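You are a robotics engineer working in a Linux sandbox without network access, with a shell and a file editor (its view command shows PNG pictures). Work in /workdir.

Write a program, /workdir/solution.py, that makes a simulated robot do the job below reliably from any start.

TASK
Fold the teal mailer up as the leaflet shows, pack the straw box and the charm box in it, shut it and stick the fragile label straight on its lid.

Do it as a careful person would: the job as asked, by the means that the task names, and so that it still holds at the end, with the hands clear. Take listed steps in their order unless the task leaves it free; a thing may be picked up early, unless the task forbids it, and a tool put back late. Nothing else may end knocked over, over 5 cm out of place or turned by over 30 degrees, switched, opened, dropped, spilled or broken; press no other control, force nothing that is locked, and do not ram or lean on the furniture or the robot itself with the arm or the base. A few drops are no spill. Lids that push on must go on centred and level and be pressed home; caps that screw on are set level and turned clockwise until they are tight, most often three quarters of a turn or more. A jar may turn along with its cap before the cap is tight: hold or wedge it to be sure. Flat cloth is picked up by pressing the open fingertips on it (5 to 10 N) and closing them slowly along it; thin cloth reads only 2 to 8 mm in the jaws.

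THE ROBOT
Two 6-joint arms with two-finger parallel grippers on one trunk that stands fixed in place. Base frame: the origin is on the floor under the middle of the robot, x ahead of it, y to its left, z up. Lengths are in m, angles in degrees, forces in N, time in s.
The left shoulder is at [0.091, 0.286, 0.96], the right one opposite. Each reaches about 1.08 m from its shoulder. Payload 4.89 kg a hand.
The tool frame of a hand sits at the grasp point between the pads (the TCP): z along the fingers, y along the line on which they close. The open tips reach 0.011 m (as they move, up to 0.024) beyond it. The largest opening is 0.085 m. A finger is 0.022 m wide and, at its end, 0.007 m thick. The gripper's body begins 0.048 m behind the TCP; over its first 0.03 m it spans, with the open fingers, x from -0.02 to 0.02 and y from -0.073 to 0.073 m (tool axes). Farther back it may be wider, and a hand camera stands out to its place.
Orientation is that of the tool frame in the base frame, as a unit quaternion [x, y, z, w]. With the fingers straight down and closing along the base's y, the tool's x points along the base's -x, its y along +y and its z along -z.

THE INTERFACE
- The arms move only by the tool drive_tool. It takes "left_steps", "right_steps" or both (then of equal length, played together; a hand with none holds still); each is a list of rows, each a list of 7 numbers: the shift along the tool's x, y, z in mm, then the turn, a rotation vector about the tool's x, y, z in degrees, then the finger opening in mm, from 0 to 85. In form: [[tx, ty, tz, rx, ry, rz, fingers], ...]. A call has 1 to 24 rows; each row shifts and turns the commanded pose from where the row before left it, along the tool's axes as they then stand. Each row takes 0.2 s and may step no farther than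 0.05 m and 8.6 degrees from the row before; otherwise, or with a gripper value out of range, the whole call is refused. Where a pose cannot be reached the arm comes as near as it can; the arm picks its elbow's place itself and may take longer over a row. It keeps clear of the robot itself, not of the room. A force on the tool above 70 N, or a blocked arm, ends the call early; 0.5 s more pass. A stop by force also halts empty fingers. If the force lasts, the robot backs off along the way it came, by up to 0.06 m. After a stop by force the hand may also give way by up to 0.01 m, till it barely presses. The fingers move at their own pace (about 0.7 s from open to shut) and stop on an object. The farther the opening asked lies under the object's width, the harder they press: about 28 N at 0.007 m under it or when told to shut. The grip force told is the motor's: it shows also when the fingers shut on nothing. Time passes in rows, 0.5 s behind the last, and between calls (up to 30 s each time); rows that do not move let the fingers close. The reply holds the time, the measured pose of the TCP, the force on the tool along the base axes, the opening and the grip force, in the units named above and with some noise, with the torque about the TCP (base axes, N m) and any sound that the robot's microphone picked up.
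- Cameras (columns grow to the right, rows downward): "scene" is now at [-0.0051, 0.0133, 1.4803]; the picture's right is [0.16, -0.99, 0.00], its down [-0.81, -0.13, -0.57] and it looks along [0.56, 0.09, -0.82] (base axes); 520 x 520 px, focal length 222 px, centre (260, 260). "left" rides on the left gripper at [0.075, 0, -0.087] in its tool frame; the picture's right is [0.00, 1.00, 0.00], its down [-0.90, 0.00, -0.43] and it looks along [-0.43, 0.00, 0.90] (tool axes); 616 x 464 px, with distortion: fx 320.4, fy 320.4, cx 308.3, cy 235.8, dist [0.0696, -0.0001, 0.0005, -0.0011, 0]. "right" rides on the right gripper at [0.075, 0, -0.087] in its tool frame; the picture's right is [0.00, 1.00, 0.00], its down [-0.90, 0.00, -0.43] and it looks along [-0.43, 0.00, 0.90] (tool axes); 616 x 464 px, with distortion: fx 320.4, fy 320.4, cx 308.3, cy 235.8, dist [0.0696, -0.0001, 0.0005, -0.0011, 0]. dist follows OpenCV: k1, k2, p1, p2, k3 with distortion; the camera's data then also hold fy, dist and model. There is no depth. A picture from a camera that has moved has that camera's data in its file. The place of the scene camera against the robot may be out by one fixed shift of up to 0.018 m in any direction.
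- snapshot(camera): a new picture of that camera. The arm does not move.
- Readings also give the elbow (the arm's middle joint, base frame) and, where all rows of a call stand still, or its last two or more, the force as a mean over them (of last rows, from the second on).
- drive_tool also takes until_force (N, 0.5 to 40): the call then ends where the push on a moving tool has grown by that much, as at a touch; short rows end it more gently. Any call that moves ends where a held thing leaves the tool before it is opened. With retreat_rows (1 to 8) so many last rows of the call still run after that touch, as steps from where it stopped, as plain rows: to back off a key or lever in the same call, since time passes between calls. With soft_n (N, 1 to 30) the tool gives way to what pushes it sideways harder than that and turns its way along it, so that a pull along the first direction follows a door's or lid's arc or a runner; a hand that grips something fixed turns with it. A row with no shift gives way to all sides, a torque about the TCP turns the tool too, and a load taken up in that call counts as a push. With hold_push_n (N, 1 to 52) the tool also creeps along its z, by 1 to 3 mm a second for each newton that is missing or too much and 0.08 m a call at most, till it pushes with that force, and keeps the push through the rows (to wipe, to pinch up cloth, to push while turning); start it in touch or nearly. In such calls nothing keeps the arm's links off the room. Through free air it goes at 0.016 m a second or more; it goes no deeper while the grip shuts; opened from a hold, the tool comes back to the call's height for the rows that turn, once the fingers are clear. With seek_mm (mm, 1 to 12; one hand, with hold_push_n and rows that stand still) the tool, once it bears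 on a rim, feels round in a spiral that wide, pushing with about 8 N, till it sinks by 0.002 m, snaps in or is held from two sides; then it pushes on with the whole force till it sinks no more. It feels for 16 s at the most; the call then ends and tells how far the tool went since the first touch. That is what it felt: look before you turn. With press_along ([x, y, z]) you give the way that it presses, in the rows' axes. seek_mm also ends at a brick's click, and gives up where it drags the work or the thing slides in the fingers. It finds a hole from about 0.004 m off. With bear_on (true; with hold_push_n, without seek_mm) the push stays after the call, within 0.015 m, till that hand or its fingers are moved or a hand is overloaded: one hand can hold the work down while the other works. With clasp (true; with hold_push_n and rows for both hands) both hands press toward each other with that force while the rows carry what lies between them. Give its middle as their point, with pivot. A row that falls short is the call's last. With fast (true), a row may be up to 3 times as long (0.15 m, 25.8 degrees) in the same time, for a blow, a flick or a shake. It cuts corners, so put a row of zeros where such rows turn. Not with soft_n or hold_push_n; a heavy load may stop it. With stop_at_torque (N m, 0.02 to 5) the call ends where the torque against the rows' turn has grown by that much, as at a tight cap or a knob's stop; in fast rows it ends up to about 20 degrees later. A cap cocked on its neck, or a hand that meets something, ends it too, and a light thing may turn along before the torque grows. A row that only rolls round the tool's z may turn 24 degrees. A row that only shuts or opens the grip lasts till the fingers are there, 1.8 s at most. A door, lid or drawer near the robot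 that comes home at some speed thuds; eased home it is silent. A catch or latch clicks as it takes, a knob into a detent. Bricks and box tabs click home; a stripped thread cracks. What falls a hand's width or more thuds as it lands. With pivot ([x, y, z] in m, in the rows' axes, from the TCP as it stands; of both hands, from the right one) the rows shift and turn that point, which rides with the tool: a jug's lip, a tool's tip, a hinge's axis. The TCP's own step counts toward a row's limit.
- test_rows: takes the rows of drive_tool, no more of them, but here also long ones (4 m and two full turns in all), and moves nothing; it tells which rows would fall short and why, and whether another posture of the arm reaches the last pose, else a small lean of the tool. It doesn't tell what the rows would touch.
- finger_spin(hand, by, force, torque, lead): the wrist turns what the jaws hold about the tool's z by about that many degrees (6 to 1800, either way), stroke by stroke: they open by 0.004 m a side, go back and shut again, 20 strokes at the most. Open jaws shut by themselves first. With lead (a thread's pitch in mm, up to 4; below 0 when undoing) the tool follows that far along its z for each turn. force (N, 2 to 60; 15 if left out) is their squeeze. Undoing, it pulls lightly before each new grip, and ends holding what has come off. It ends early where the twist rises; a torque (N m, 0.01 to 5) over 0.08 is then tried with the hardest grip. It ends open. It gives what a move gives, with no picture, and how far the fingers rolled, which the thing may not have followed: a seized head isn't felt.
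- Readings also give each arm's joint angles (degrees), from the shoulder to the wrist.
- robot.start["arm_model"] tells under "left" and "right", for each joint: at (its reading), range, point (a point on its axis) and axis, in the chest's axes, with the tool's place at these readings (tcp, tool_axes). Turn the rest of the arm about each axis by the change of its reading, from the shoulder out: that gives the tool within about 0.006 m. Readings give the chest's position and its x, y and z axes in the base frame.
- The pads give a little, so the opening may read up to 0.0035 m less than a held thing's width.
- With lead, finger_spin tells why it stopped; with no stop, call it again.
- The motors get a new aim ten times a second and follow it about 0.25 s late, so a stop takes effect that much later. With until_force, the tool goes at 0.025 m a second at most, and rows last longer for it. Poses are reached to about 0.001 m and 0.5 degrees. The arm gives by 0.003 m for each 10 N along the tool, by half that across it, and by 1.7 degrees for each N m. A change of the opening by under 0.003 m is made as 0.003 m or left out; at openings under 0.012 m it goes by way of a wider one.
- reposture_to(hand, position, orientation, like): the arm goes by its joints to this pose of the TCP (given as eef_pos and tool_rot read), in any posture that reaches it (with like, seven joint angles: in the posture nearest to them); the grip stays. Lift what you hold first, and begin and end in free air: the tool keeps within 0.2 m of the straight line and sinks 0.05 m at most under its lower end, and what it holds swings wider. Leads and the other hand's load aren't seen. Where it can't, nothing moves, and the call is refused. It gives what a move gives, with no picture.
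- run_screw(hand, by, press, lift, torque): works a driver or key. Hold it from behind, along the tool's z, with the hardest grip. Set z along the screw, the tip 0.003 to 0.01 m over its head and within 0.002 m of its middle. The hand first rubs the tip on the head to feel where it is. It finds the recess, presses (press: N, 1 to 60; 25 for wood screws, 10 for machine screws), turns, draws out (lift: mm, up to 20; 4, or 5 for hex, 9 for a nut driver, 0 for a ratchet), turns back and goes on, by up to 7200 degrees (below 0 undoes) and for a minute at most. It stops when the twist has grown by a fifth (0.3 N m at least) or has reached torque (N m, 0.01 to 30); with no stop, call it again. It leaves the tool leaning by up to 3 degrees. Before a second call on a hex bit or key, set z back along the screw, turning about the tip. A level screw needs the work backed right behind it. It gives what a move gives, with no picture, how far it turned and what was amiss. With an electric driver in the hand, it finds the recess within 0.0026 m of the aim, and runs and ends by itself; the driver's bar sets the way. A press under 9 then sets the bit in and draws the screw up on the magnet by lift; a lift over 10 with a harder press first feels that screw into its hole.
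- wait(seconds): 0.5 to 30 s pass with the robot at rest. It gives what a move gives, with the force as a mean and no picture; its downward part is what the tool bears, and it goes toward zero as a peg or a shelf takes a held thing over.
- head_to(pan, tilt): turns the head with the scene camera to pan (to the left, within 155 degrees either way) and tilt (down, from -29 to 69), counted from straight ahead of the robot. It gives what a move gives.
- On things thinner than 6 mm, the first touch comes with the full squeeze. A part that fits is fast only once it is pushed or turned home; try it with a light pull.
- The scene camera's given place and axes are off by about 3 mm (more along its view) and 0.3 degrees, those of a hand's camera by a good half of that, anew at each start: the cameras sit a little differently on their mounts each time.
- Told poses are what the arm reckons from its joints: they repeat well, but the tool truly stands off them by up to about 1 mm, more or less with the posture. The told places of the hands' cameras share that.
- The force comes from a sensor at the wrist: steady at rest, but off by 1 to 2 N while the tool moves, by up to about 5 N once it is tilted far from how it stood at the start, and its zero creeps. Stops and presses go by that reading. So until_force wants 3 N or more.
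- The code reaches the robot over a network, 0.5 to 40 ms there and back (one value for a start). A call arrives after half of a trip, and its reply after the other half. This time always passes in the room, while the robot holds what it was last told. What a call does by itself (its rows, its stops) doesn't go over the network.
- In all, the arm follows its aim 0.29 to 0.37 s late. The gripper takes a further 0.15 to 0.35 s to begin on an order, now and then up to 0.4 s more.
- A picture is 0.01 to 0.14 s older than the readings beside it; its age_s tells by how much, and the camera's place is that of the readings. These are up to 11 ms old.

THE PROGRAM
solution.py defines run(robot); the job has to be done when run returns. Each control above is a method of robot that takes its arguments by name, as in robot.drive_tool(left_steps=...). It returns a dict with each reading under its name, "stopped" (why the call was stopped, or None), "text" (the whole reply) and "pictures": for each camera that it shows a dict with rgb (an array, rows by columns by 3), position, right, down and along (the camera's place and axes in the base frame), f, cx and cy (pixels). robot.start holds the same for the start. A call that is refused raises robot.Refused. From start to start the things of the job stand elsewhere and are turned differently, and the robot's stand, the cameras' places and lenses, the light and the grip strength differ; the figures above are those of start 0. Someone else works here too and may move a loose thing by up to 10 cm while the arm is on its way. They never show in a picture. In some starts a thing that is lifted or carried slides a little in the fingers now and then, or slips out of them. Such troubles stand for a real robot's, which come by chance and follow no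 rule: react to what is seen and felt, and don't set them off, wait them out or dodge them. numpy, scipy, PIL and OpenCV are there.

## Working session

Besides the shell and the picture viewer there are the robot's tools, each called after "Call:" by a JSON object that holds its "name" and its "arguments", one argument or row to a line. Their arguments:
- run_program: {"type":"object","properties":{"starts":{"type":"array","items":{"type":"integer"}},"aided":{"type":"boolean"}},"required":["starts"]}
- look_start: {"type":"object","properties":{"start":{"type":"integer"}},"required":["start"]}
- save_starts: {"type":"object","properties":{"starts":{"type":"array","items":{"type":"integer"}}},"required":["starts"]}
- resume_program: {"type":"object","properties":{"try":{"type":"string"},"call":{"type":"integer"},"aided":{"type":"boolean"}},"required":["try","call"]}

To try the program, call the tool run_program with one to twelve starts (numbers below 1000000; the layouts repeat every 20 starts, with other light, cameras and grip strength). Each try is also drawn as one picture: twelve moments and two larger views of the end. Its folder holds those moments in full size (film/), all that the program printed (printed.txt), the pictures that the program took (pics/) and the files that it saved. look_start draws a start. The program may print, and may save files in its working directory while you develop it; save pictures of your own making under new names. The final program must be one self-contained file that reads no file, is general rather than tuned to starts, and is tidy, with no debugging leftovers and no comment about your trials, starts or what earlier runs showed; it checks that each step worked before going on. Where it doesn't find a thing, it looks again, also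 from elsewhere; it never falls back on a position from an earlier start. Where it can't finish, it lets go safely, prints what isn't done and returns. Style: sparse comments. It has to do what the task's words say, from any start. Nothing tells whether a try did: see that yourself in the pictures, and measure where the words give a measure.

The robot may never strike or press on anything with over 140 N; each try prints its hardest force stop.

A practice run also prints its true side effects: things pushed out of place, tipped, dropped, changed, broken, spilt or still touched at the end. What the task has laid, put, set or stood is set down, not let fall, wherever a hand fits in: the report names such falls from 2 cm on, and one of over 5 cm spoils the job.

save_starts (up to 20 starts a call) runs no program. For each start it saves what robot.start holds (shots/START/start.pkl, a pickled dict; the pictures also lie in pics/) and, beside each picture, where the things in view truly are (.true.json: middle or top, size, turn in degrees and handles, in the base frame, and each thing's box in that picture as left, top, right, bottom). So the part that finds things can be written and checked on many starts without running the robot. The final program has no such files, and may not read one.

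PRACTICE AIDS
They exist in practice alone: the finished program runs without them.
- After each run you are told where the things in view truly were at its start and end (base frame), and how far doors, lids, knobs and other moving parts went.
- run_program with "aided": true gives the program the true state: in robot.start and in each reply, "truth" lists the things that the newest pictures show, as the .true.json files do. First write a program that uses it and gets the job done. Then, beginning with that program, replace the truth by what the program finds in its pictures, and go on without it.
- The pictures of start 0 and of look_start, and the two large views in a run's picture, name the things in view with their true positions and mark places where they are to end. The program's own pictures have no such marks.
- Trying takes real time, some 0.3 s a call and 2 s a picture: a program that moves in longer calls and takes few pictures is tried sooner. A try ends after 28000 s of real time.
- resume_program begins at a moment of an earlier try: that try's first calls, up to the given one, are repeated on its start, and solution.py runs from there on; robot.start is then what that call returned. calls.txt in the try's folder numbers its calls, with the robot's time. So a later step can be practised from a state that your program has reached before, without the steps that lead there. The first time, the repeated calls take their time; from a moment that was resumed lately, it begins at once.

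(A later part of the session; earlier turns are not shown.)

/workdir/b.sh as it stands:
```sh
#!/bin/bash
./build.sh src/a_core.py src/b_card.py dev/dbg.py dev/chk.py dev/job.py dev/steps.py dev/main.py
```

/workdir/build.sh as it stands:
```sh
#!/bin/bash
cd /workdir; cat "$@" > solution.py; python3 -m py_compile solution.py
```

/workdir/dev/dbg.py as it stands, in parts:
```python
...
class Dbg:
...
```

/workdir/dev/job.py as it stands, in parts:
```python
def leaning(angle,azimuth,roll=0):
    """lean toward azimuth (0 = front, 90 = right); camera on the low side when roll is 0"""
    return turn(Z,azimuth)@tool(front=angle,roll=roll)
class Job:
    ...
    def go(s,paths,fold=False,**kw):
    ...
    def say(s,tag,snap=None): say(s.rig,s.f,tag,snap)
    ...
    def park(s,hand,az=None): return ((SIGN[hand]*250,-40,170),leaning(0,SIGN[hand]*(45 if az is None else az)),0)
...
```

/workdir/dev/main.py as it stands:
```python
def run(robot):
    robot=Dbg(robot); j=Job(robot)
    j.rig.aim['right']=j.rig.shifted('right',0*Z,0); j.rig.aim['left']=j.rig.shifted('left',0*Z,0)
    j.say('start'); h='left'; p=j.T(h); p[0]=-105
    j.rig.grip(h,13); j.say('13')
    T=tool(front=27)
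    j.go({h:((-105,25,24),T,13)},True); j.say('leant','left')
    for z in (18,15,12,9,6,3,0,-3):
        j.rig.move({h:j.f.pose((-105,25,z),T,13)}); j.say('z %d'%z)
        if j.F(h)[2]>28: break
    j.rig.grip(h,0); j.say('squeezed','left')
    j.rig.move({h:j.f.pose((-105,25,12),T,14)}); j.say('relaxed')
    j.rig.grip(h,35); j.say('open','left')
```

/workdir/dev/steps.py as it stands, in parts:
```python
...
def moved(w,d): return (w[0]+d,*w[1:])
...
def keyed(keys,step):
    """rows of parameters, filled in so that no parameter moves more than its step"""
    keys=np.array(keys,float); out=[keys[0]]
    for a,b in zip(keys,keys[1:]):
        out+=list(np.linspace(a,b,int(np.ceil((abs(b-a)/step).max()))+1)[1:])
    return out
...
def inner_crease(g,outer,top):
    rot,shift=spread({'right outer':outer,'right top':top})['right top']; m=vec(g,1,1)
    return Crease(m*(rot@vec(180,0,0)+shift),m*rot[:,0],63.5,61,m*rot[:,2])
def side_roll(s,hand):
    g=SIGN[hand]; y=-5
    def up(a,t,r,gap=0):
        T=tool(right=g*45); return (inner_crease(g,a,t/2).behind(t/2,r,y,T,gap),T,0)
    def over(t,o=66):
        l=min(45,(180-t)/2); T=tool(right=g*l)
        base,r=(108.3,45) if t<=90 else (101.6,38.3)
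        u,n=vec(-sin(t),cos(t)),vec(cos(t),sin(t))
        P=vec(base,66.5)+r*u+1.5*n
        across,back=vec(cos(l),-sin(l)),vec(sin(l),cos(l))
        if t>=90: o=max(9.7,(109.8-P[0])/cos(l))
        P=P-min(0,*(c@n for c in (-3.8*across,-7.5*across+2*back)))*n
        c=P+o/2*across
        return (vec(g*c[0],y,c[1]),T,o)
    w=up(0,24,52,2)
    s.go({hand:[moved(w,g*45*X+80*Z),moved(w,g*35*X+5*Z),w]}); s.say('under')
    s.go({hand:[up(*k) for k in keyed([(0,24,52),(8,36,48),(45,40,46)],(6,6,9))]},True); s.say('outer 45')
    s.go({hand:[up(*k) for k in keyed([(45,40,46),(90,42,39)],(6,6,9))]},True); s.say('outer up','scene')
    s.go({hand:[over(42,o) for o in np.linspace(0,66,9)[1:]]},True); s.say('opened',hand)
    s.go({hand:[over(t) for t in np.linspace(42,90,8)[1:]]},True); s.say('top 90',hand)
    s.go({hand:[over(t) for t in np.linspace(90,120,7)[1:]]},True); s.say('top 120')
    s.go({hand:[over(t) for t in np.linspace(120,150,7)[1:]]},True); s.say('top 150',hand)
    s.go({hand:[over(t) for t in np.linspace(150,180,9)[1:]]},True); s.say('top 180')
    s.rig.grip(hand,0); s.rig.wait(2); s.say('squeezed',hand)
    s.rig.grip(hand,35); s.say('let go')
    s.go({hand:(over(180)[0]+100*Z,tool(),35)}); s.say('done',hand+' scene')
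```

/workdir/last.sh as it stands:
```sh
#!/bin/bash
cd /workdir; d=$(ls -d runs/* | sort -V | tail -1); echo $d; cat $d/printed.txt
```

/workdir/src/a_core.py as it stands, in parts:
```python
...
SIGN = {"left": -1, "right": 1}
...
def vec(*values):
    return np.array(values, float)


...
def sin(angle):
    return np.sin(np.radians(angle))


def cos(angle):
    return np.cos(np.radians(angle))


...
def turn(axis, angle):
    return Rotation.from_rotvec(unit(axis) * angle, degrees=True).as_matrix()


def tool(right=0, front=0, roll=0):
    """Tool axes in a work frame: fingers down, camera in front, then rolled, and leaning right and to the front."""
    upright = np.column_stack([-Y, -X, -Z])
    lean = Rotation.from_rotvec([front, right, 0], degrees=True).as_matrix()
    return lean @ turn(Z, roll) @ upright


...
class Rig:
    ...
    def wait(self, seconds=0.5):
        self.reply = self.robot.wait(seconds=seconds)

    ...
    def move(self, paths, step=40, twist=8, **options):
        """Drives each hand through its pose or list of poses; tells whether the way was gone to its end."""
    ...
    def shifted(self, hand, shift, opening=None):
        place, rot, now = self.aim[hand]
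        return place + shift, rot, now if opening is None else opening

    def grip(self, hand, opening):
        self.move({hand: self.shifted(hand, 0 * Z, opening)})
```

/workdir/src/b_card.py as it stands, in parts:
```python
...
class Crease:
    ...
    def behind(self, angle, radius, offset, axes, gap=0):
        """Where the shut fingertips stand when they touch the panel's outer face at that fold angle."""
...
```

View /workdir/view/a.png

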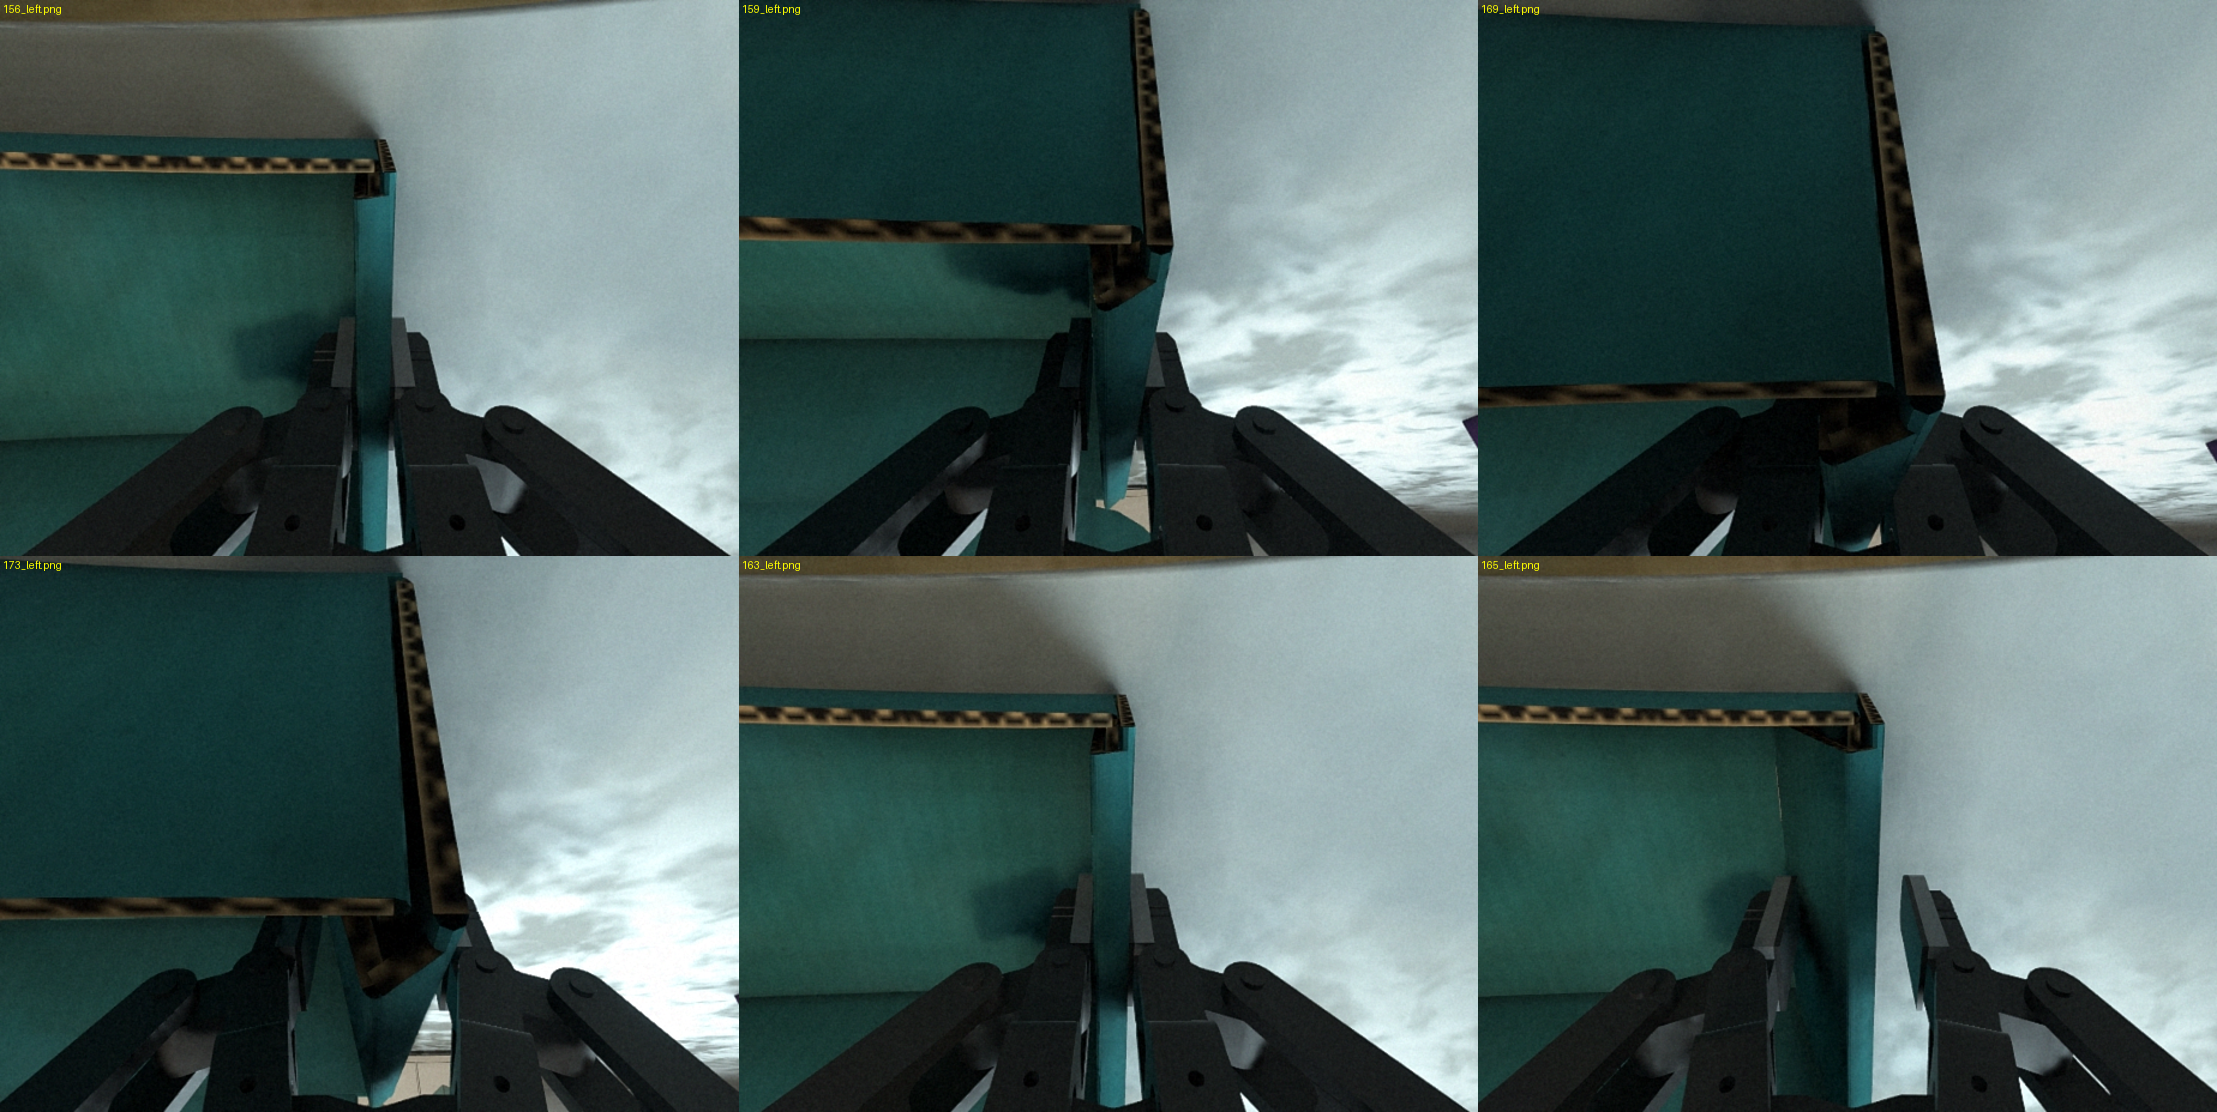

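```bash
cd /workdir && python3 - <<'E'
p='dev/steps.py'; s=open(p).read()
i=s.index('def side_roll')
s=s[:i]+'''def side_roll(s,hand):
    g=SIGN[hand]; y=-5
    def up(a,t,r,gap=0):
        T=tool(right=g*45); return (inner_crease(g,a,t/4).behind(t*3/4,r,y,T,gap),T,0)
    def over(t1,t2,r,o=None):
        t=t1+t2; l=min(45,(180-t)/2); T=tool(right=g*l)
        u,n=vec(-sin(t),cos(t)),vec(cos(t),sin(t))
        P=vec(108.3,66.5)+6.7*vec(-sin(t1),cos(t1))+r*u+1.5*n
        across,back=vec(cos(l),-sin(l)),vec(sin(l),cos(l))
        if o is None: o=max(9.7,(109.8-P[0])/cos(l)) if t>=90 else 31
        P=P-min(0,*(c@n for c in (-3.8*across,-7.5*across+2*back)))*n
        c=P+o/2*across
        return (vec(g*c[0],y,c[1]),T,o)
    def run(*keys): s.go({hand:[over(*k) for k in keyed(keys,(6,6,4))[1:]]},True); s.say(str(keys[-1]))
    w=up(0,24,52,2)
    s.go({hand:[moved(w,g*45*X+80*Z),moved(w,g*35*X+5*Z),w]}); s.say('under')
    s.go({hand:[up(*k) for k in keyed([(0,24,52),(8,36,48),(45,42,42),(90,43,30)],(6,6,9))]},True); s.say('outer up')
    s.go({hand:[over(8,35,r,o) for r,o in zip(np.linspace(30,14,5)[1:],np.linspace(0,31,5)[1:])]},True); s.say('opened',hand)
    run((8,35,14),(30,38,14)); run((30,38,14),(50,40,14)); run((50,40,14),(70,40,14)); run((70,40,14),(90,40,14)); s.say('',hand)
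    run((90,40,14),(90,55,28)); run((90,55,28),(90,70,42)); run((90,70,42),(90,80,47));  run((90,80,47),(90,90,48))
    s.rig.grip(hand,0); s.rig.wait(2); s.say('squeezed',hand)
    s.rig.grip(hand,35); s.say('let go')
    s.rig.move({hand:s.rig.shifted(hand,80*Z)}); s.say('done',hand+' scene')
'''
open(p,'w').write(s)
open('dev/main.py','w').write('''def run(robot):
    robot=Dbg(robot); j=Job(robot)
    j.rig.aim['right']=j.rig.shifted('right',0*Z,0); j.rig.aim['left']=j.rig.shifted('left',0*Z,0)
    j.say('start')
    side_roll(j,'left')
''')
E
./b.sh
```

```text
(no output)
```

Call:
{"name": "resume_program", "arguments": {
  "try": "028_start10",
  "call": 103,
  "aided": true
}}

```text
start 10: the program ran to its end; ended at 260 s after 20 calls; force stops 0; side effects: order box front is still touched; picture: runs/032_start10/film.png
truly, at the start (base frame, m): teal mailer middle [0.615, 0.034, 0.741], turned -86.0 degrees; straw box middle [0.575, 0.396, 0.749], turned -69.0 degrees; teal mailer inside top [0.619, 0.034, 0.743], turned -86.0 degrees; charm box middle [0.681, 0.387, 0.75], turned -96.0 degrees; fragile label middle [0.612, -0.296, 0.815], turned -103.0 degrees; teal mailer right front ear middle [0.528, -0.108, 0.741], turned to -0.0 degrees (shut 90.0, open 0.0); teal mailer right wall top middle [0.629, -0.142, 0.741], turned to 0.0 degrees (shut 90.0, open 0.0); teal mailer right outer wall middle [0.626, -0.107, 0.741], turned to 0.0 degrees (shut 90.0, open 0.0); teal mailer right inner wall middle [0.631, -0.178, 0.741], turned to 0.0 degrees (shut 90.0, open 0.0); label feeder middle [0.649, -0.305, 0.777], turned -103.0 degrees; teal mailer front wall middle [0.517, 0.026, 0.741], turned to 0.0 degrees (shut 90.0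, open 0.0); teal mailer right back ear middle [0.723, -0.093, 0.741], turned to 0.0 degrees (shut 90.0, open 0.0); teal mailer left front ear middle [0.507, 0.161, 0.741], turned to -0.0 degrees (shut 90.0, open 0.0); teal mailer left inner wall middle [0.599, 0.246, 0.741], turned to 0.0 degrees (shut 90.0, open 0.0); teal mailer left wall top middle [0.602, 0.21, 0.741], turned to 0.0 degrees (shut 90.0, open 0.0); teal mailer left outer wall middle [0.604, 0.175, 0.741], turned to 0.0 degrees (shut 90.0, open 0.0)
truly, at the end (base frame, m): teal mailer middle [0.517, 0.026, 0.742], turned -92.0 degrees; straw box middle [0.575, 0.396, 0.749], turned -69.0 degrees; teal mailer inside top [0.521, 0.026, 0.743], turned -92.0 degrees; charm box middle [0.681, 0.387, 0.75], turned -96.0 degrees; fragile label middle [0.612, -0.296, 0.815], turned -103.0 degrees; teal mailer left inner wall middle [0.522, 0.147, 0.813], turned to 65.8 degrees (shut 90.0, open 0.0); teal mailer front wall middle [0.449, 0.029, 0.774], turned to 87.8 degrees (shut 90.0, open 0.0); teal mailer right front ear middle [0.475, -0.075, 0.774], turned to 93.0 degrees (shut 90.0, open 0.0); teal mailer left wall top middle [0.523, 0.175, 0.796], turned to 36.8 degrees (shut 90.0, open 0.0); teal mailer left lid wing middle [0.605, 0.144, 0.872], turned to 0.8 degrees (shut 90.0, open 0.0); teal mailer left front ear middle [0.484, 0.133, 0.774], turned to 89.5 degrees (shut 90.0, open 0.0); teal mailer left back ear middle [0.562, 0.13, 0.776], turned to 88.3 degrees (shut 90.0, open 0.0); teal mailer left outer wall middle [0.522, 0.155, 0.767], turned to 51.3 degrees (shut 90.0, open 0.0); teal mailer right back ear middle [0.553, -0.077, 0.776], turned to 95.3 degrees (shut 90.0, open 0.0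); teal mailer right outer wall middle [0.511, -0.115, 0.742], turned to 0.2 degrees (shut 90.0, open 0.0); teal mailer lid middle [0.6, 0.023, 0.87], turned to -0.7 degrees (shut 90.0, open 0.0)
truly, parts that move: teal mailer right front ear turns from 90 (shut) to 0 (open) degrees: -0 at the start, -0 to 93 on the way, 93 at the end; teal mailer right wall top turns from 90 (shut) to 0 (open) degrees: 0 at the start, 0 to 1 on the way, 1 at the end; teal mailer right outer wall turns from 90 (shut) to 0 (open) degrees: 0 at the start, 0 to 0.2 on the way, 0.2 at the end; teal mailer right inner wall turns from 90 (shut) to 0 (open) degrees: 0 at the start, 0 to 1.1 on the way, 1.1 at the end; teal mailer front wall turns from 90 (shut) to 0 (open) degrees: 0 at the start, 0 to 87.9 on the way, 87.8 at the end; teal mailer right back ear turns from 90 (shut) to 0 (open) degrees: 0 at the start, 0 to 95.4 on the way, 95.3 at the end; teal mailer left front ear turns from 90 (shut) to 0 (open) degrees: -0 at the start, -0 to 94.3 on the way, 89.5 at the end; teal mailer left inner wall turns from 90 (shut) to 0 (open) degrees: 0 at the start, 0 to 114.6 on the way, 65.8 at the end
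F[1.2 1.1 6.2] w3 | [517, 26, 741] -93 t0 bw=80 fw=88 lbe=96 lfe=93 liw=36 llw=1 low=89 lwt=9 l=-1 rbe=95 rfe=93
#4 opened | l[-110   -4   74] F[-2.2  1.2  3. ] w31 r[ 45 -68  35] F[3.3 0.  8.8] w3 | [517, 26, 742] -93 t0 bw=80 fw=88 lbe=96 lfe=93 liw=32 llw=1 low=90 lwt=7 l=-1 rbe=95 rfe=93
#5 (30, 38, 14) | l[-105   -4   70] F[-4.2  1.3  4.9] w31 r[ 45 -68  35] F[ 3.2 -0.8  7.5] w3 | [517, 26, 741] -93 t0 bw=80 fw=88 lbe=96 lfe=94 liw=41 llw=1 low=90 lwt=14 l=-1 rbe=95 rfe=93
#6 (50, 40, 14) | l[-100   -4   65] F[-1.4  1.7  7.6] w30 r[ 45 -68  35] F[1.  1.6 3.6] w3 | [517, 26, 742] -93 t0 bw=80 fw=88 lbe=96 lfe=94 liw=48 llw=1 low=90 lwt=28 l=-1 rbe=95 rfe=93
#7 (70, 40, 14) | l[-99  -3  60] F[-0.7 -0.5  5.5] w27 r[ 45 -68  35] F[-0.6  2.3  3.7] w3 | [517, 26, 741] -93 t0 bw=80 fw=88 lbe=96 lfe=93 liw=50 llw=1 low=90 lwt=50 l=-1 rbe=95 rfe=93
#8 (90, 40, 14) | l[-99  -3  59] F[ 0.3 -2.3 11.2] w23 r[ 45 -67  35] F[0.9 1.9 4.2] w3 | [517, 26, 742] -93 t0 bw=80 fw=88 lbe=97 lfe=93 liw=60 llw=1 low=90 lwt=53 l=-1 rbe=95 rfe=93
#9  | l[-99  -3  59] F[ 0.3 -2.3 11.2] w23 r[ 45 -67  35] F[0.9 1.9 4.2] w3 | [517, 26, 741] -93 t0 bw=80 fw=88 lbe=97 lfe=93 liw=60 llw=1 low=90 lwt=53 rbe=95 rfe=93 rwt=1
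#10 (90, 55, 28) | l[-97  -4  42] F[-0.3  0.1  5.1] w26 r[ 45 -68  35] F[0.8 0.9 7.4] w3 | [517, 26, 741] -93 t0 bw=82 fw=88 lbe=92 lfe=93 liw=77 llw=1 low=90 lwt=65 rbe=95 rfe=93 rwt=1
#11 (90, 70, 42) | l[-98  -3  26] F[-0.5  0.5  3.1] w24 r[ 45 -68  35] F[1.1 1.9 5.5] w3 | [517, 26, 741] -93 t0 bw=82 fw=88 lbe=89 lfe=91 liw=94 llw=1 low=89 lwt=65 rbe=95 rfe=93 rwt=1
#12 (90, 80, 47) | l[-102   -3   21] F[ 0.6 -0.3  4.8] w17 r[ 45 -68  35] F[-0.2  2.2  2.1] w3 | [517, 26, 742] -93 t0 bw=83 fw=88 lbe=90 lfe=90 liw=106 llw=1 low=89 lwt=64 rbe=95 rfe=93 rwt=1
#13 (90, 90, 48) | l[-105   -3   20] F[-1.9  0.4  5.4] w9 r[ 45 -68  35] F[1.1 1.8 3.1] w3 | [517, 26, 742] -93 t0 bw=83 fw=88 lbe=90 lfe=90 liw=114 llw=1 low=90 lwt=66 rbe=95 rfe=93 rwt=1
#16 squeezed | l[-105   -3   20] F[-1.1 -0.   3.1] w9 r[ 45 -68  35] F[-0.6  2.1  1.6] w3 | [517, 26, 741] -93 t0 bw=83 fw=88 lbe=90 lfe=90 liw=115 llw=1 low=90 lwt=65 rbe=95 rfe=93
#17 let go | l[-105   -4   20] F[ 0.9 -0.3  1.6] w35 r[ 45 -67  35] F[-2.   1.9  3.9] w3 | [517, 27, 742] -92 t0 bw=83 fw=88 lbe=89 lfe=90 liw=105 llw=1 low=89 lwt=58 rbe=95 rfe=93
#20 done | l[-106   -4  100] F[ 0.1 -0.7  1. ] w35 r[ 45 -68  35] F[1.3 0.5 8.7] w3 | [517, 26, 742] -92 t0 fw=88 lbe=88 lfe=90 liw=66 llw=1 low=51 lwt=37 rbe=95 rfe=93
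```

```bash
cd /workdir && cat >> dev/steps.py <<'E'
def upright(s,hand):
    g=SIGN[hand]; V=tool(); x=g*40
    s.go({hand:[s.park(hand),((g*200,20,300),V,0),((x,155,300),V,0),((x,155,238),V,0)]})
    s.go({hand:[((x,100,238),V,0),((x,45,236),V,0)]},True,step=12); s.rig.wait(2); s.say('pushed')
    s.go({hand:[((x,100,238),V,0),((x,100,300),V,0),((g*200,20,300),V,0),s.park(hand)]},True); s.say('upright')
def lean_front(s,hand,angle):
    g=SIGN[hand]; R=turn(X,90-angle); p=vec(g*45,-66.5,1.5)+R@vec(0,0,33)
    s.go({hand:(p-4*Z,R@leaning(25,g*90),0)},True); s.say('front %g'%angle)
E
cat > dev/main.py <<'E'
def run(robot):
    robot=Dbg(robot); j=Job(robot)
    j.rig.aim['right']=j.rig.shifted('right',0*Z,0); j.rig.aim['left']=j.rig.shifted('left',0*Z,0)
    j.say('start')
    lean_front(j,'right',90.5)
    upright(j,'left')
    side_roll(j,'left')
E
./b.sh
```

```text
(no output)
```

Call:
{"name": "resume_program", "arguments": {
  "try": "028_start10",
  "call": 103,
  "aided": true
}}

```text
start 10: the program ran to its end; ended at 274 s after 25 calls; force stops 0; side effects: order box front is still touched; picture: runs/033_start10/film.png
truly, at the start (base frame, m): teal mailer middle [0.615, 0.034, 0.741], turned -86.0 degrees; straw box middle [0.575, 0.396, 0.749], turned -69.0 degrees; teal mailer inside top [0.619, 0.034, 0.743], turned -86.0 degrees; charm box middle [0.681, 0.387, 0.75], turned -96.0 degrees; fragile label middle [0.612, -0.296, 0.815], turned -103.0 degrees; teal mailer right front ear middle [0.528, -0.108, 0.741], turned to -0.0 degrees (shut 90.0, open 0.0); teal mailer right wall top middle [0.629, -0.142, 0.741], turned to 0.0 degrees (shut 90.0, open 0.0); teal mailer right outer wall middle [0.626, -0.107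, 0.741], turned to 0.0 degrees (shut 90.0, open 0.0); teal mailer right inner wall middle [0.631, -0.178, 0.741], turned to 0.0 degrees (shut 90.0, open 0.0); label feeder middle [0.649, -0.305, 0.777], turned -103.0 degrees; teal mailer front wall middle [0.517, 0.026, 0.741], turned to 0.0 degrees (shut 90.0, open 0.0); teal mailer right back ear middle [0.723, -0.093, 0.741], turned to 0.0 degrees (shut 90.0, open 0.0); teal mailer left front ear middle [0.507, 0.161, 0.741], turned to -0.0 degrees (shut 90.0, open 0.0); teal mailer left inner wall middle [0.599, 0.246, 0.741], turned to 0.0 degrees (shut 90.0, open 0.0); teal mailer left wall top middle [0.602, 0.21, 0.741], turned to 0.0 degrees (shut 90.0, open 0.0); teal mailer left outer wall middle [0.604, 0.175, 0.741], turned to 0.0 degrees (shut 90.0, open 0.0)
truly, at the end (base frame, m): teal mailer middle [0.518, 0.026, 0.742], turned -93.0 degrees; straw box middle [0.575, 0.396, 0.749], turned -69.0 degrees; teal mailer inside top [0.522, 0.026, 0.743], turned -93.0 degrees; charm box middle [0.681, 0.387, 0.75], turned -96.0 degrees; fragile label middle [0.612, -0.296, 0.815], turned -103.0 degrees; teal mailer left inner wall middle [0.524, 0.147, 0.815], turned to 44.5 degrees (shut 90.0, open 0.0); teal mailer front wall middle [0.452, 0.029, 0.774], turned to 90.1 degrees (shut 90.0, open 0.0); teal mailer right front ear middle [0.477, -0.075, 0.773], turned to 93.0 degrees (shut 90.0, open 0.0); teal mailer left wall top middle [0.525, 0.175, 0.795], turned to 53.0 degrees (shut 90.0, open 0.0); teal mailer left lid wing middle [0.601, 0.144, 0.872], turned to 3.2 degrees (shut 90.0, open 0.0); teal mailer left front ear middle [0.487, 0.133, 0.773], turned to 89.4 degrees (shut 90.0, open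 0.0); teal mailer left back ear middle [0.562, 0.13, 0.775], turned to 88.2 degrees (shut 90.0, open 0.0); teal mailer left outer wall middle [0.524, 0.155, 0.767], turned to 50.4 degrees (shut 90.0, open 0.0); teal mailer right back ear middle [0.553, -0.078, 0.775], turned to 95.4 degrees (shut 90.0, open 0.0); teal mailer right outer wall middle [0.512, -0.115, 0.742], turned to 0.6 degrees (shut 90.0, open 0.0); teal mailer lid middle [0.597, 0.023, 0.871], turned to -0.3 degrees (shut 90.0, open 0.0)
truly, parts that move: teal mailer right front ear turns from 90 (shut) to 0 (open) degrees: -0 at the start, -0 to 93 on the way, 93 at the end; teal mailer right wall top turns from 90 (shut) to 0 (open) degrees: 0 at the start, 0 to 1 on the way, 1 at the end; teal mailer right outer wall turns from 90 (shut) to 0 (open) degrees: 0 at the start, 0 to 0.6 on the way, 0.6 at the end; teal mailer right inner wall turns from 90 (shut) to 0 (open) degrees: 0 at the start, 0 to 1.1 on the way, 1.1 at the end; teal mailer front wall turns from 90 (shut) to 0 (open) degrees: 0 at the start, 0 to 92 on the way, 90.1 at the end; teal mailer right back ear turns from 90 (shut) to 0 (open) degrees: 0 at the start, 0 to 95.4 on the way, 95.4 at the end; teal mailer left front ear turns from 90 (shut) to 0 (open) degrees: -0 at the start, -0 to 93.1 on the way, 89.4 at the end; teal mailer left inner wall turns from 90 (shut) to 0 (open) degrees: 0 at the start, 0 to 73.3 on the way, 44.5 at the end
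46 -65  34] F[ 5.   0.8 14.8] w3 | [519, 23, 741] -93 t0 bw=82 fw=90 lbe=96 lfe=93 liw=36 llw=3 low=88 lwt=9 rbe=95 rfe=93
#9 opened | l[-110   -4   74] F[-2.2  0.9  1.9] w31 r[ 46 -65  34] F[ 5.2  0.9 14.5] w3 | [519, 24, 741] -93 t0 bw=82 fw=90 lbe=96 lfe=93 liw=29 llw=3 low=90 lwt=6 rbe=95 rfe=93
#10 (30, 38, 14) | l[-104   -5   70] F[-3.7 -0.3  6.1] w32 r[ 46 -65  34] F[ 2.9  1.5 13.9] w3 | [519, 24, 741] -93 t0 bw=82 fw=90 lbe=96 lfe=93 liw=40 llw=3 low=90 lwt=13 rbe=95 rfe=93
#11 (50, 40, 14) | l[-100   -4   65] F[-0.6 -1.1  8.3] w30 r[ 46 -65  34] F[ 2.1  1.9 13.3] w3 | [519, 24, 741] -93 t0 bw=82 fw=90 lbe=96 lfe=93 liw=49 llw=3 low=90 lwt=26 rbe=95 rfe=93
#12 (70, 40, 14) | l[-99  -4  60] F[-0.7 -0.3  6.6] w27 r[ 46 -65  34] F[ 2.4  1.3 14.3] w3 | [519, 24, 741] -93 t0 bw=82 fw=90 lbe=96 lfe=93 liw=51 llw=3 low=90 lwt=49 rbe=95 rfe=93
#13 (90, 40, 14) | l[-99  -4  58] F[ 0.6 -1.2 10.6] w23 r[ 46 -65  34] F[ 4.2  1.  15.3] w3 | [519, 24, 741] -93 t0 bw=82 fw=90 lbe=96 lfe=93 liw=52 llw=3 low=89 lwt=63 rbe=95 rfe=93
#14  | l[-99  -4  58] F[ 0.6 -1.2 10.6] w23 r[ 46 -65  34] F[ 4.2  1.  15.3] w3 | [519, 24, 741] -93 t0 bw=82 fw=90 lbe=96 lfe=93 liw=52 llw=3 low=89 lwt=63 rbe=95 rfe=93 rwt=1
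#15 (90, 55, 28) | l[-97  -4  42] F[ 0.4 -0.5  5.4] w26 r[ 46 -65  34] F[ 1.4  1.4 13.4] w3 | [519, 24, 741] -93 t0 bw=84 fw=90 lbe=89 lfe=93 liw=53 llw=3 low=88 lwt=89 rbe=95 rfe=93 rwt=1
#16 (90, 70, 42) | l[-97  -4  26] F[2.1 0.3 2.9] w24 r[ 46 -65  34] F[ 3.4  1.2 14.1] w3 | [519, 24, 741] -93 t0 bw=85 fw=90 lbe=90 lfe=91 liw=68 llw=3 low=89 lwt=92 rbe=95 rfe=93 rwt=1
#17 (90, 80, 47) | l[-98  -4  24] F[ 5.  -1.3 13.6] w21 r[ 45 -65  34] F[ 1.6  2.2 12.4] w3 | [519, 24, 741] -93 t0 bw=85 fw=90 lbe=90 lfe=90 liw=70 llw=3 low=89 lwt=93 rbe=95 rfe=93 rwt=1
#18 (90, 90, 48) | l[-100   -4   25] F[10.5 -3.4 15.6] w21 r[ 44 -65  34] F[-0.7  3.3 14. ] w3 | [519, 26, 741] -93 t0 bw=85 fw=90 lbe=90 lfe=90 liw=71 llw=3 low=89 lwt=93 rbe=95 rfe=93 rwt=1
#21 squeezed | l[-100   -4   25] F[ 9.9 -3.8 15.6] w21 r[ 44 -65  34] F[-1.6  3.3 13.6] w3 | [519, 26, 741] -93 t0 bw=85 fw=90 lbe=90 lfe=90 liw=73 llw=3 low=89 lwt=91 rbe=95 rfe=93
#22 let go | l[-101   -4   27] F[0.7 0.8 1.3] w35 r[ 44 -65  34] F[ 0.1  2.9 13.3] w3 | [519, 26, 741] -93 t0 bw=85 fw=90 lbe=89 lfe=90 liw=73 llw=3 low=88 lwt=82 rbe=95 rfe=93
#25 done | l[-105   -4  100] F[0.2 0.5 1. ] w35 r[ 44 -65  34] F[-0.1  3.1 12.6] w3 | [518, 26, 742] -93 t0 fw=90 lbe=88 lfe=89 liw=44 llw=3 low=50 lwt=53 rbe=95 rfe=93
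```

```bash
cd /workdir && ./last.sh | cut -c1-200 | head -9
```

```text
runs/033_start10
#0 start | l[-258  -53   99] F[0.1 0.7 0.9] w0 r[ 45 -68  35] F[-0.3  2.   5.3] w3 | [517, 26, 742] -92 t0 bw=80 fw=88 lfe=93 liw=21 lwt=1 l=-1 rbe=95 rfe=93 riw=1 rlw=8
#1 front 90.5 | l[-258  -52   99] F[0.6 0.7 1.1] w0 r[ 45 -66  35] F[-1.4 -0.6 18.8] w3 | [517, 26, 742] -92 t0 bw=80 fw=91 lfe=93 liw=21 lwt=1 l=-1 rbe=95 rfe=93 riw=1 rlw=8
#4 pushed | l[-41  45 236] F[-0.7  0.7  1.7] w0 r[ 45 -66  34] F[-1.6 -0.3 15.8] w3 | [517, 26, 743] -92 t2 bw=92 fw=92 lbe=96 lfe=93 llw=1 l=6 rbe=95 rfe=93 riw=1 rlw=8 tf=1
#5 upright | l[-250  -40  170] F[-0.3 -0.   1. ] w0 r[ 45 -66  34] F[-0.9 -0.6 16.2] w3 | [517, 26, 742] -92 t0 bw=91 fw=91 lbe=96 lfe=93 liw=21 llw=1 l=1 rbe=95 rfe=93 riw=1 rlw=8
#6 under | l[-234   -5    9] F[-2.2  1.1  0.1] w0 r[ 45 -66  34] F[-0.3 -0.5 15.9] w3 | [517, 26, 742] -92 t0 bw=91 fw=91 lbe=96 lfe=93 liw=22 low=2 lwt=2 l=1 rbe=95 rfe=93 rlw=8
#7 outer up | l[-88  -4  96] F[-2.2  0.4  2.4] w0 r[ 46 -65  34] F[ 5.   0.8 14.8] w3 | [519, 23, 741] -93 t0 bw=82 fw=90 lbe=96 lfe=93 liw=36 llw=3 low=88 lwt=9 rbe=95 rfe=93
#9 opened | l[-110   -4   74] F[-2.2  0.9  1.9] w31 r[ 46 -65  34] F[ 5.2  0.9 14.5] w3 | [519, 24, 741] -93 t0 bw=82 fw=90 lbe=96 lfe=93 liw=29 llw=3 low=90 lwt=6 rbe=95 rfe=93
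#10 (30, 38, 14) | l[-104   -5   70] F[-3.7 -0.3  6.1] w32 r[ 46 -65  34] F[ 2.9  1.5 13.9] w3 | [519, 24, 741] -93 t0 bw=82 fw=90 lbe=96 lfe=93 liw=40 llw=3 low=90 lwt=13 rbe=95 rfe=93
```

```bash
cd /workdir && ls runs/033_start10/pics/ | grep png; python3 - <<'E'
from PIL import Image, ImageOps
import numpy as np
def c(f,box,s,g=0.55):
    a=np.array(Image.open(f).convert('RGB').crop(box))/255.
    return Image.fromarray((a**g*255).astype('u1')).resize(((box[2]-box[0])*s,(box[3]-box[1])*s),Image.LANCZOS)
A=c('runs/028_start10/pics/141_left.png',(90,220,220,464),4)
B=c('runs/028_start10/pics/149_left.png',(70,220,200,464),4)
C=c('runs/028_start10/pics/144_left.png',(0,220,130,464),4)
W=Image.new('RGB',(1560,976)); W.paste(A,(0,0)); W.paste(B,(520,0)); W.paste(C,(1040,0)); W.save('view/a.png')
E
```

```text
147_left.png
153_left.png
160_left.png
164_left.png
165_scene.png
```

View /workdir/view/a.png

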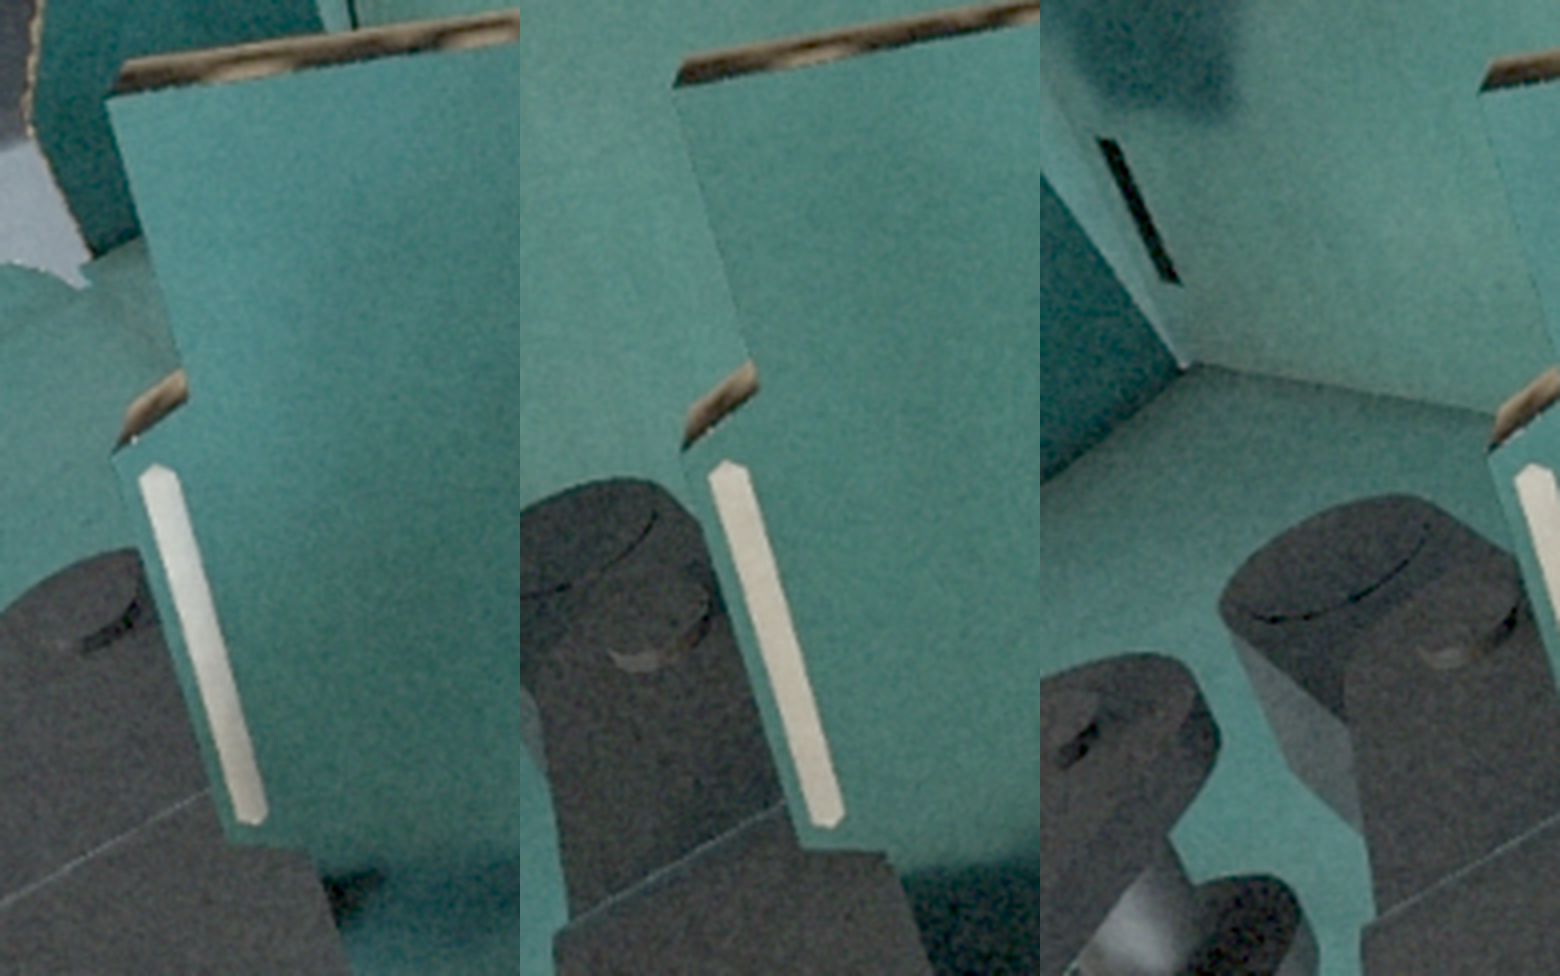

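```bash
cd /workdir && cat > dev/main.py <<'E'
def run(robot):
    robot=Dbg(robot); j=Job(robot)
    j.rig.aim['right']=j.rig.shifted('right',0*Z,0); j.rig.aim['left']=j.rig.shifted('left',0*Z,24)
    j.say('start'); h='left'; g=-1; y=-5
    def jaws(o,z,l=0,extra=0): return (vec(g*(109.8+extra-o/2),y,z),tool(right=g*l),o)
    j.go({h:[jaws(27,24,3),jaws(28.5,24,-4,2.6)]},True); j.say('upright')
    for o in (25,22,19,16,13):
        j.go({h:jaws(o,24+(28-o)*0.1,-4,2.6)},True); j.say('o %d'%o)
    j.go({h:jaws(9.7,25,0)},True); j.rig.grip(h,0); j.say('squeezed')
    j.rig.grip(h,12.5); j.say('eased')
    j.rig.grip(h,20); j.say('20')
    j.rig.grip(h,35); j.say('open','left')
    j.rig.move({h:j.rig.shifted(h,80*Z)}); j.say('done',h)
E
./b.sh; sed -n 118,120p runs/033_start10/calls.txt
```

```text
118 262.4 s drive_tool
119 264.4 s drive_tool
120 265.5 s drive_tool
```

Call:
{"name": "resume_program", "arguments": {
  "try": "033_start10",
  "call": 119,
  "aided": true
}}

```text
start 10: the program ran to its end; ended at 281 s after 14 calls; force stops 0; side effects: order box front is still touched; picture: runs/034_start10/film.png
truly, at the start (base frame, m): teal mailer middle [0.615, 0.034, 0.741], turned -86.0 degrees; straw box middle [0.575, 0.396, 0.749], turned -69.0 degrees; teal mailer inside top [0.619, 0.034, 0.743], turned -86.0 degrees; charm box middle [0.681, 0.387, 0.75], turned -96.0 degrees; fragile label middle [0.612, -0.296, 0.815], turned -103.0 degrees; teal mailer right front ear middle [0.528, -0.108, 0.741], turned to -0.0 degrees (shut 90.0, open 0.0); teal mailer right wall top middle [0.629, -0.142, 0.741], turned to 0.0 degrees (shut 90.0, open 0.0); teal mailer right outer wall middle [0.626, -0.107, 0.741], turned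 to 0.0 degrees (shut 90.0, open 0.0); teal mailer right inner wall middle [0.631, -0.178, 0.741], turned to 0.0 degrees (shut 90.0, open 0.0); label feeder middle [0.649, -0.305, 0.777], turned -103.0 degrees; teal mailer front wall middle [0.517, 0.026, 0.741], turned to 0.0 degrees (shut 90.0, open 0.0); teal mailer right back ear middle [0.723, -0.093, 0.741], turned to 0.0 degrees (shut 90.0, open 0.0); teal mailer left front ear middle [0.507, 0.161, 0.741], turned to -0.0 degrees (shut 90.0, open 0.0); teal mailer left inner wall middle [0.599, 0.246, 0.741], turned to 0.0 degrees (shut 90.0, open 0.0); teal mailer left wall top middle [0.602, 0.21, 0.741], turned to 0.0 degrees (shut 90.0, open 0.0); teal mailer left outer wall middle [0.604, 0.175, 0.741], turned to 0.0 degrees (shut 90.0, open 0.0)
truly, at the end (base frame, m): teal mailer middle [0.518, 0.026, 0.742], turned -92.0 degrees; straw box middle [0.575, 0.396, 0.749], turned -69.0 degrees; teal mailer inside top [0.522, 0.026, 0.743], turned -92.0 degrees; charm box middle [0.681, 0.387, 0.75], turned -96.0 degrees; fragile label middle [0.612, -0.296, 0.815], turned -103.0 degrees; teal mailer front wall middle [0.452, 0.029, 0.774], turned to 90.2 degrees (shut 90.0, open 0.0); teal mailer right front ear middle [0.477, -0.076, 0.773], turned to 93.0 degrees (shut 90.0, open 0.0); teal mailer left wall top middle [0.523, 0.131, 0.808], turned to 69.4 degrees (shut 90.0, open 0.0); teal mailer left lid wing middle [0.599, 0.144, 0.873], turned to 3.3 degrees (shut 90.0, open 0.0); teal mailer left inner wall middle [0.523, 0.127, 0.777], turned to 109.2 degrees (shut 90.0, open 0.0); teal mailer left outer wall middle [0.523, 0.134, 0.774], turned to 89.9 degrees (shut 90.0, open 0.0); teal mailer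 left front ear middle [0.486, 0.132, 0.773], turned to 89.6 degrees (shut 90.0, open 0.0); teal mailer left back ear middle [0.562, 0.129, 0.775], turned to 89.6 degrees (shut 90.0, open 0.0); teal mailer right back ear middle [0.553, -0.078, 0.775], turned to 95.4 degrees (shut 90.0, open 0.0); teal mailer right outer wall middle [0.512, -0.115, 0.742], turned to 0.6 degrees (shut 90.0, open 0.0); teal mailer lid middle [0.595, 0.022, 0.871], turned to -0.3 degrees (shut 90.0, open 0.0)
truly, parts that move: teal mailer right front ear turns from 90 (shut) to 0 (open) degrees: -0 at the start, -0 to 93 on the way, 93 at the end; teal mailer right wall top turns from 90 (shut) to 0 (open) degrees: 0 at the start, 0 to 0 on the way, 0 at the end; teal mailer right outer wall turns from 90 (shut) to 0 (open) degrees: 0 at the start, 0 to 0.6 on the way, 0.6 at the end; teal mailer right inner wall turns from 90 (shut) to 0 (open) degrees: 0 at the start, 0 to 1.1 on the way, 1.1 at the end; teal mailer front wall turns from 90 (shut) to 0 (open) degrees: 0 at the start, 0 to 92 on the way, 90.2 at the end; teal mailer right back ear turns from 90 (shut) to 0 (open) degrees: 0 at the start, 0 to 95.4 on the way, 95.4 at the end; teal mailer left front ear turns from 90 (shut) to 0 (open) degrees: -0 at the start, -0 to 93.1 on the way, 89.6 at the end; teal mailer left inner wall turns from 90 (shut) to 0 (open) degrees: 0 at the start, 0 to 110.4 on the way, 109.2 at the end
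#0 start | l[-99  -6  26] F[2.1 0.3 2.9] w24 r[ 45 -66  34] F[ 3.3  1.2 14.1] w3 | [519, 24, 741] -93 t0 bw=85 fw=90 lbe=90 lfe=91 liw=68 llw=3 low=89 lwt=92 rbe=95 rfe=93
#1 upright | l[-98  -5  23] F[-0.3  0.3  1.1] w29 r[ 44 -66  34] F[ 2.1  1.2 13.5] w3 | [519, 24, 742] -93 t0 bw=85 fw=90 lbe=91 lfe=90 liw=64 llw=3 low=90 lwt=93 rbe=95 rfe=93
#2 o 25 | l[-100   -5   24] F[-1.5  0.1  0.7] w25 r[ 44 -66  34] F[ 1.7  1.4 14.4] w3 | [518, 25, 742] -93 t0 bw=85 fw=90 lbe=91 lfe=90 liw=68 llw=3 low=90 lwt=94 rbe=95 rfe=93
#3 o 22 | l[-100   -5   24] F[ 2.6 -1.1 -1.1] w24 r[ 44 -66  34] F[ 0.6  1.5 13.5] w3 | [519, 25, 742] -93 t0 bw=85 fw=90 lbe=91 lfe=90 liw=71 llw=3 low=90 lwt=91 rbe=95 rfe=93
#4 o 19 | l[-102   -6   24] F[ 4.2 -1.6 -0.6] w22 r[ 43 -66  34] F[-1.8  2.3 13. ] w3 | [519, 26, 742] -93 t0 bw=85 fw=90 lbe=91 lfe=91 liw=82 llw=3 low=90 lwt=84 rbe=95 rfe=93
#5 o 16 | l[-103   -6   25] F[ 2.2 -1.5 -0.3] w19 r[ 43 -66  34] F[-2.6  1.8 13.3] w3 | [519, 26, 742] -93 t0 bw=85 fw=90 lbe=91 lfe=92 liw=91 llw=3 low=90 lwt=77 rbe=95 rfe=93
#6 o 13 | l[-105   -5   25] F[ 2.3 -1.1  0. ] w16 r[ 43 -66  34] F[-2.3  2.3 13.7] w3 | [519, 26, 742] -93 t0 bw=85 fw=90 lbe=91 lfe=92 liw=101 llw=3 low=90 lwt=71 rbe=95 rfe=93
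#8 squeezed | l[-106   -5   25] F[-4.2 -0.8  3.6] w9 r[ 44 -66  34] F[-0.9  2.5 13.2] w3 | [519, 25, 741] -93 t0 bw=85 fw=90 lbe=90 lfe=90 liw=110 llw=3 low=90 lwt=70 rbe=95 rfe=93
#9 eased | l[-106   -5   25] F[ 0.3 -0.2  1. ] w12 r[ 44 -66  34] F[-0.6  1.7 13.6] w3 | [518, 26, 742] -93 t0 bw=85 fw=90 lbe=90 lfe=90 liw=109 llw=3 low=90 lwt=69 rbe=95 rfe=93
#10 20 | l[-106   -5   26] F[ 0.2 -0.1  1. ] w20 r[ 44 -66  34] F[ 1.   1.7 12.7] w3 | [518, 26, 742] -93 t0 bw=85 fw=90 lbe=90 lfe=90 liw=109 llw=3 low=90 lwt=69 rbe=95 rfe=93
#12 open | l[-106   -5   27] F[ 0.3 -0.2  1.1] w35 r[ 44 -66  34] F[ 1.1  1.8 12.6] w3 | [518, 26, 742] -93 t0 bw=85 fw=90 lbe=90 lfe=90 liw=109 llw=3 low=90 lwt=69 rbe=95 rfe=93
#14 done | l[-105   -5  106] F[ 0.2 -0.2  0.3] w35 r[ 44 -66  34] F[ 0.3  2.2 12.4] w3 | [518, 26, 742] -92 t0 fw=90 lbe=90 lfe=90 liw=109 llw=3 low=90 lwt=69 rbe=95 rfe=93
```

```bash
cd /workdir && cat > dev/main.py <<'E'
def run(robot):
    robot=Dbg(robot); j=Job(robot)
    j.rig.aim['right']=j.rig.shifted('right',0*Z,0); j.rig.aim['left']=j.rig.shifted('left',0*Z,35)
    j.say('start'); h='left'; g=-1; y=-5
    T=tool()
    j.go({h:[((g*103,y,100),T,0),((g*103,y,90),T,0),((g*103,y,74),T,0)]},True,step=6); j.say('over')
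    for z in (69,66,63,60,57,54,50,46):
        j.go({h:((g*103,y,z),T,0)},True); j.say('z %d'%z)
    j.go({h:((g*103,y,80),T,0)},True); j.rig.wait(3); j.say('up')
    j.go({h:((g*80,y+20,120),tool(right=20),0)},True); j.say('look',h)
E
./b.sh; tail -3 runs/034_start10/calls.txt
```

```text
131 280.1 s snapshot
132 281.2 s drive_tool
133 281.2 s snapshot
```

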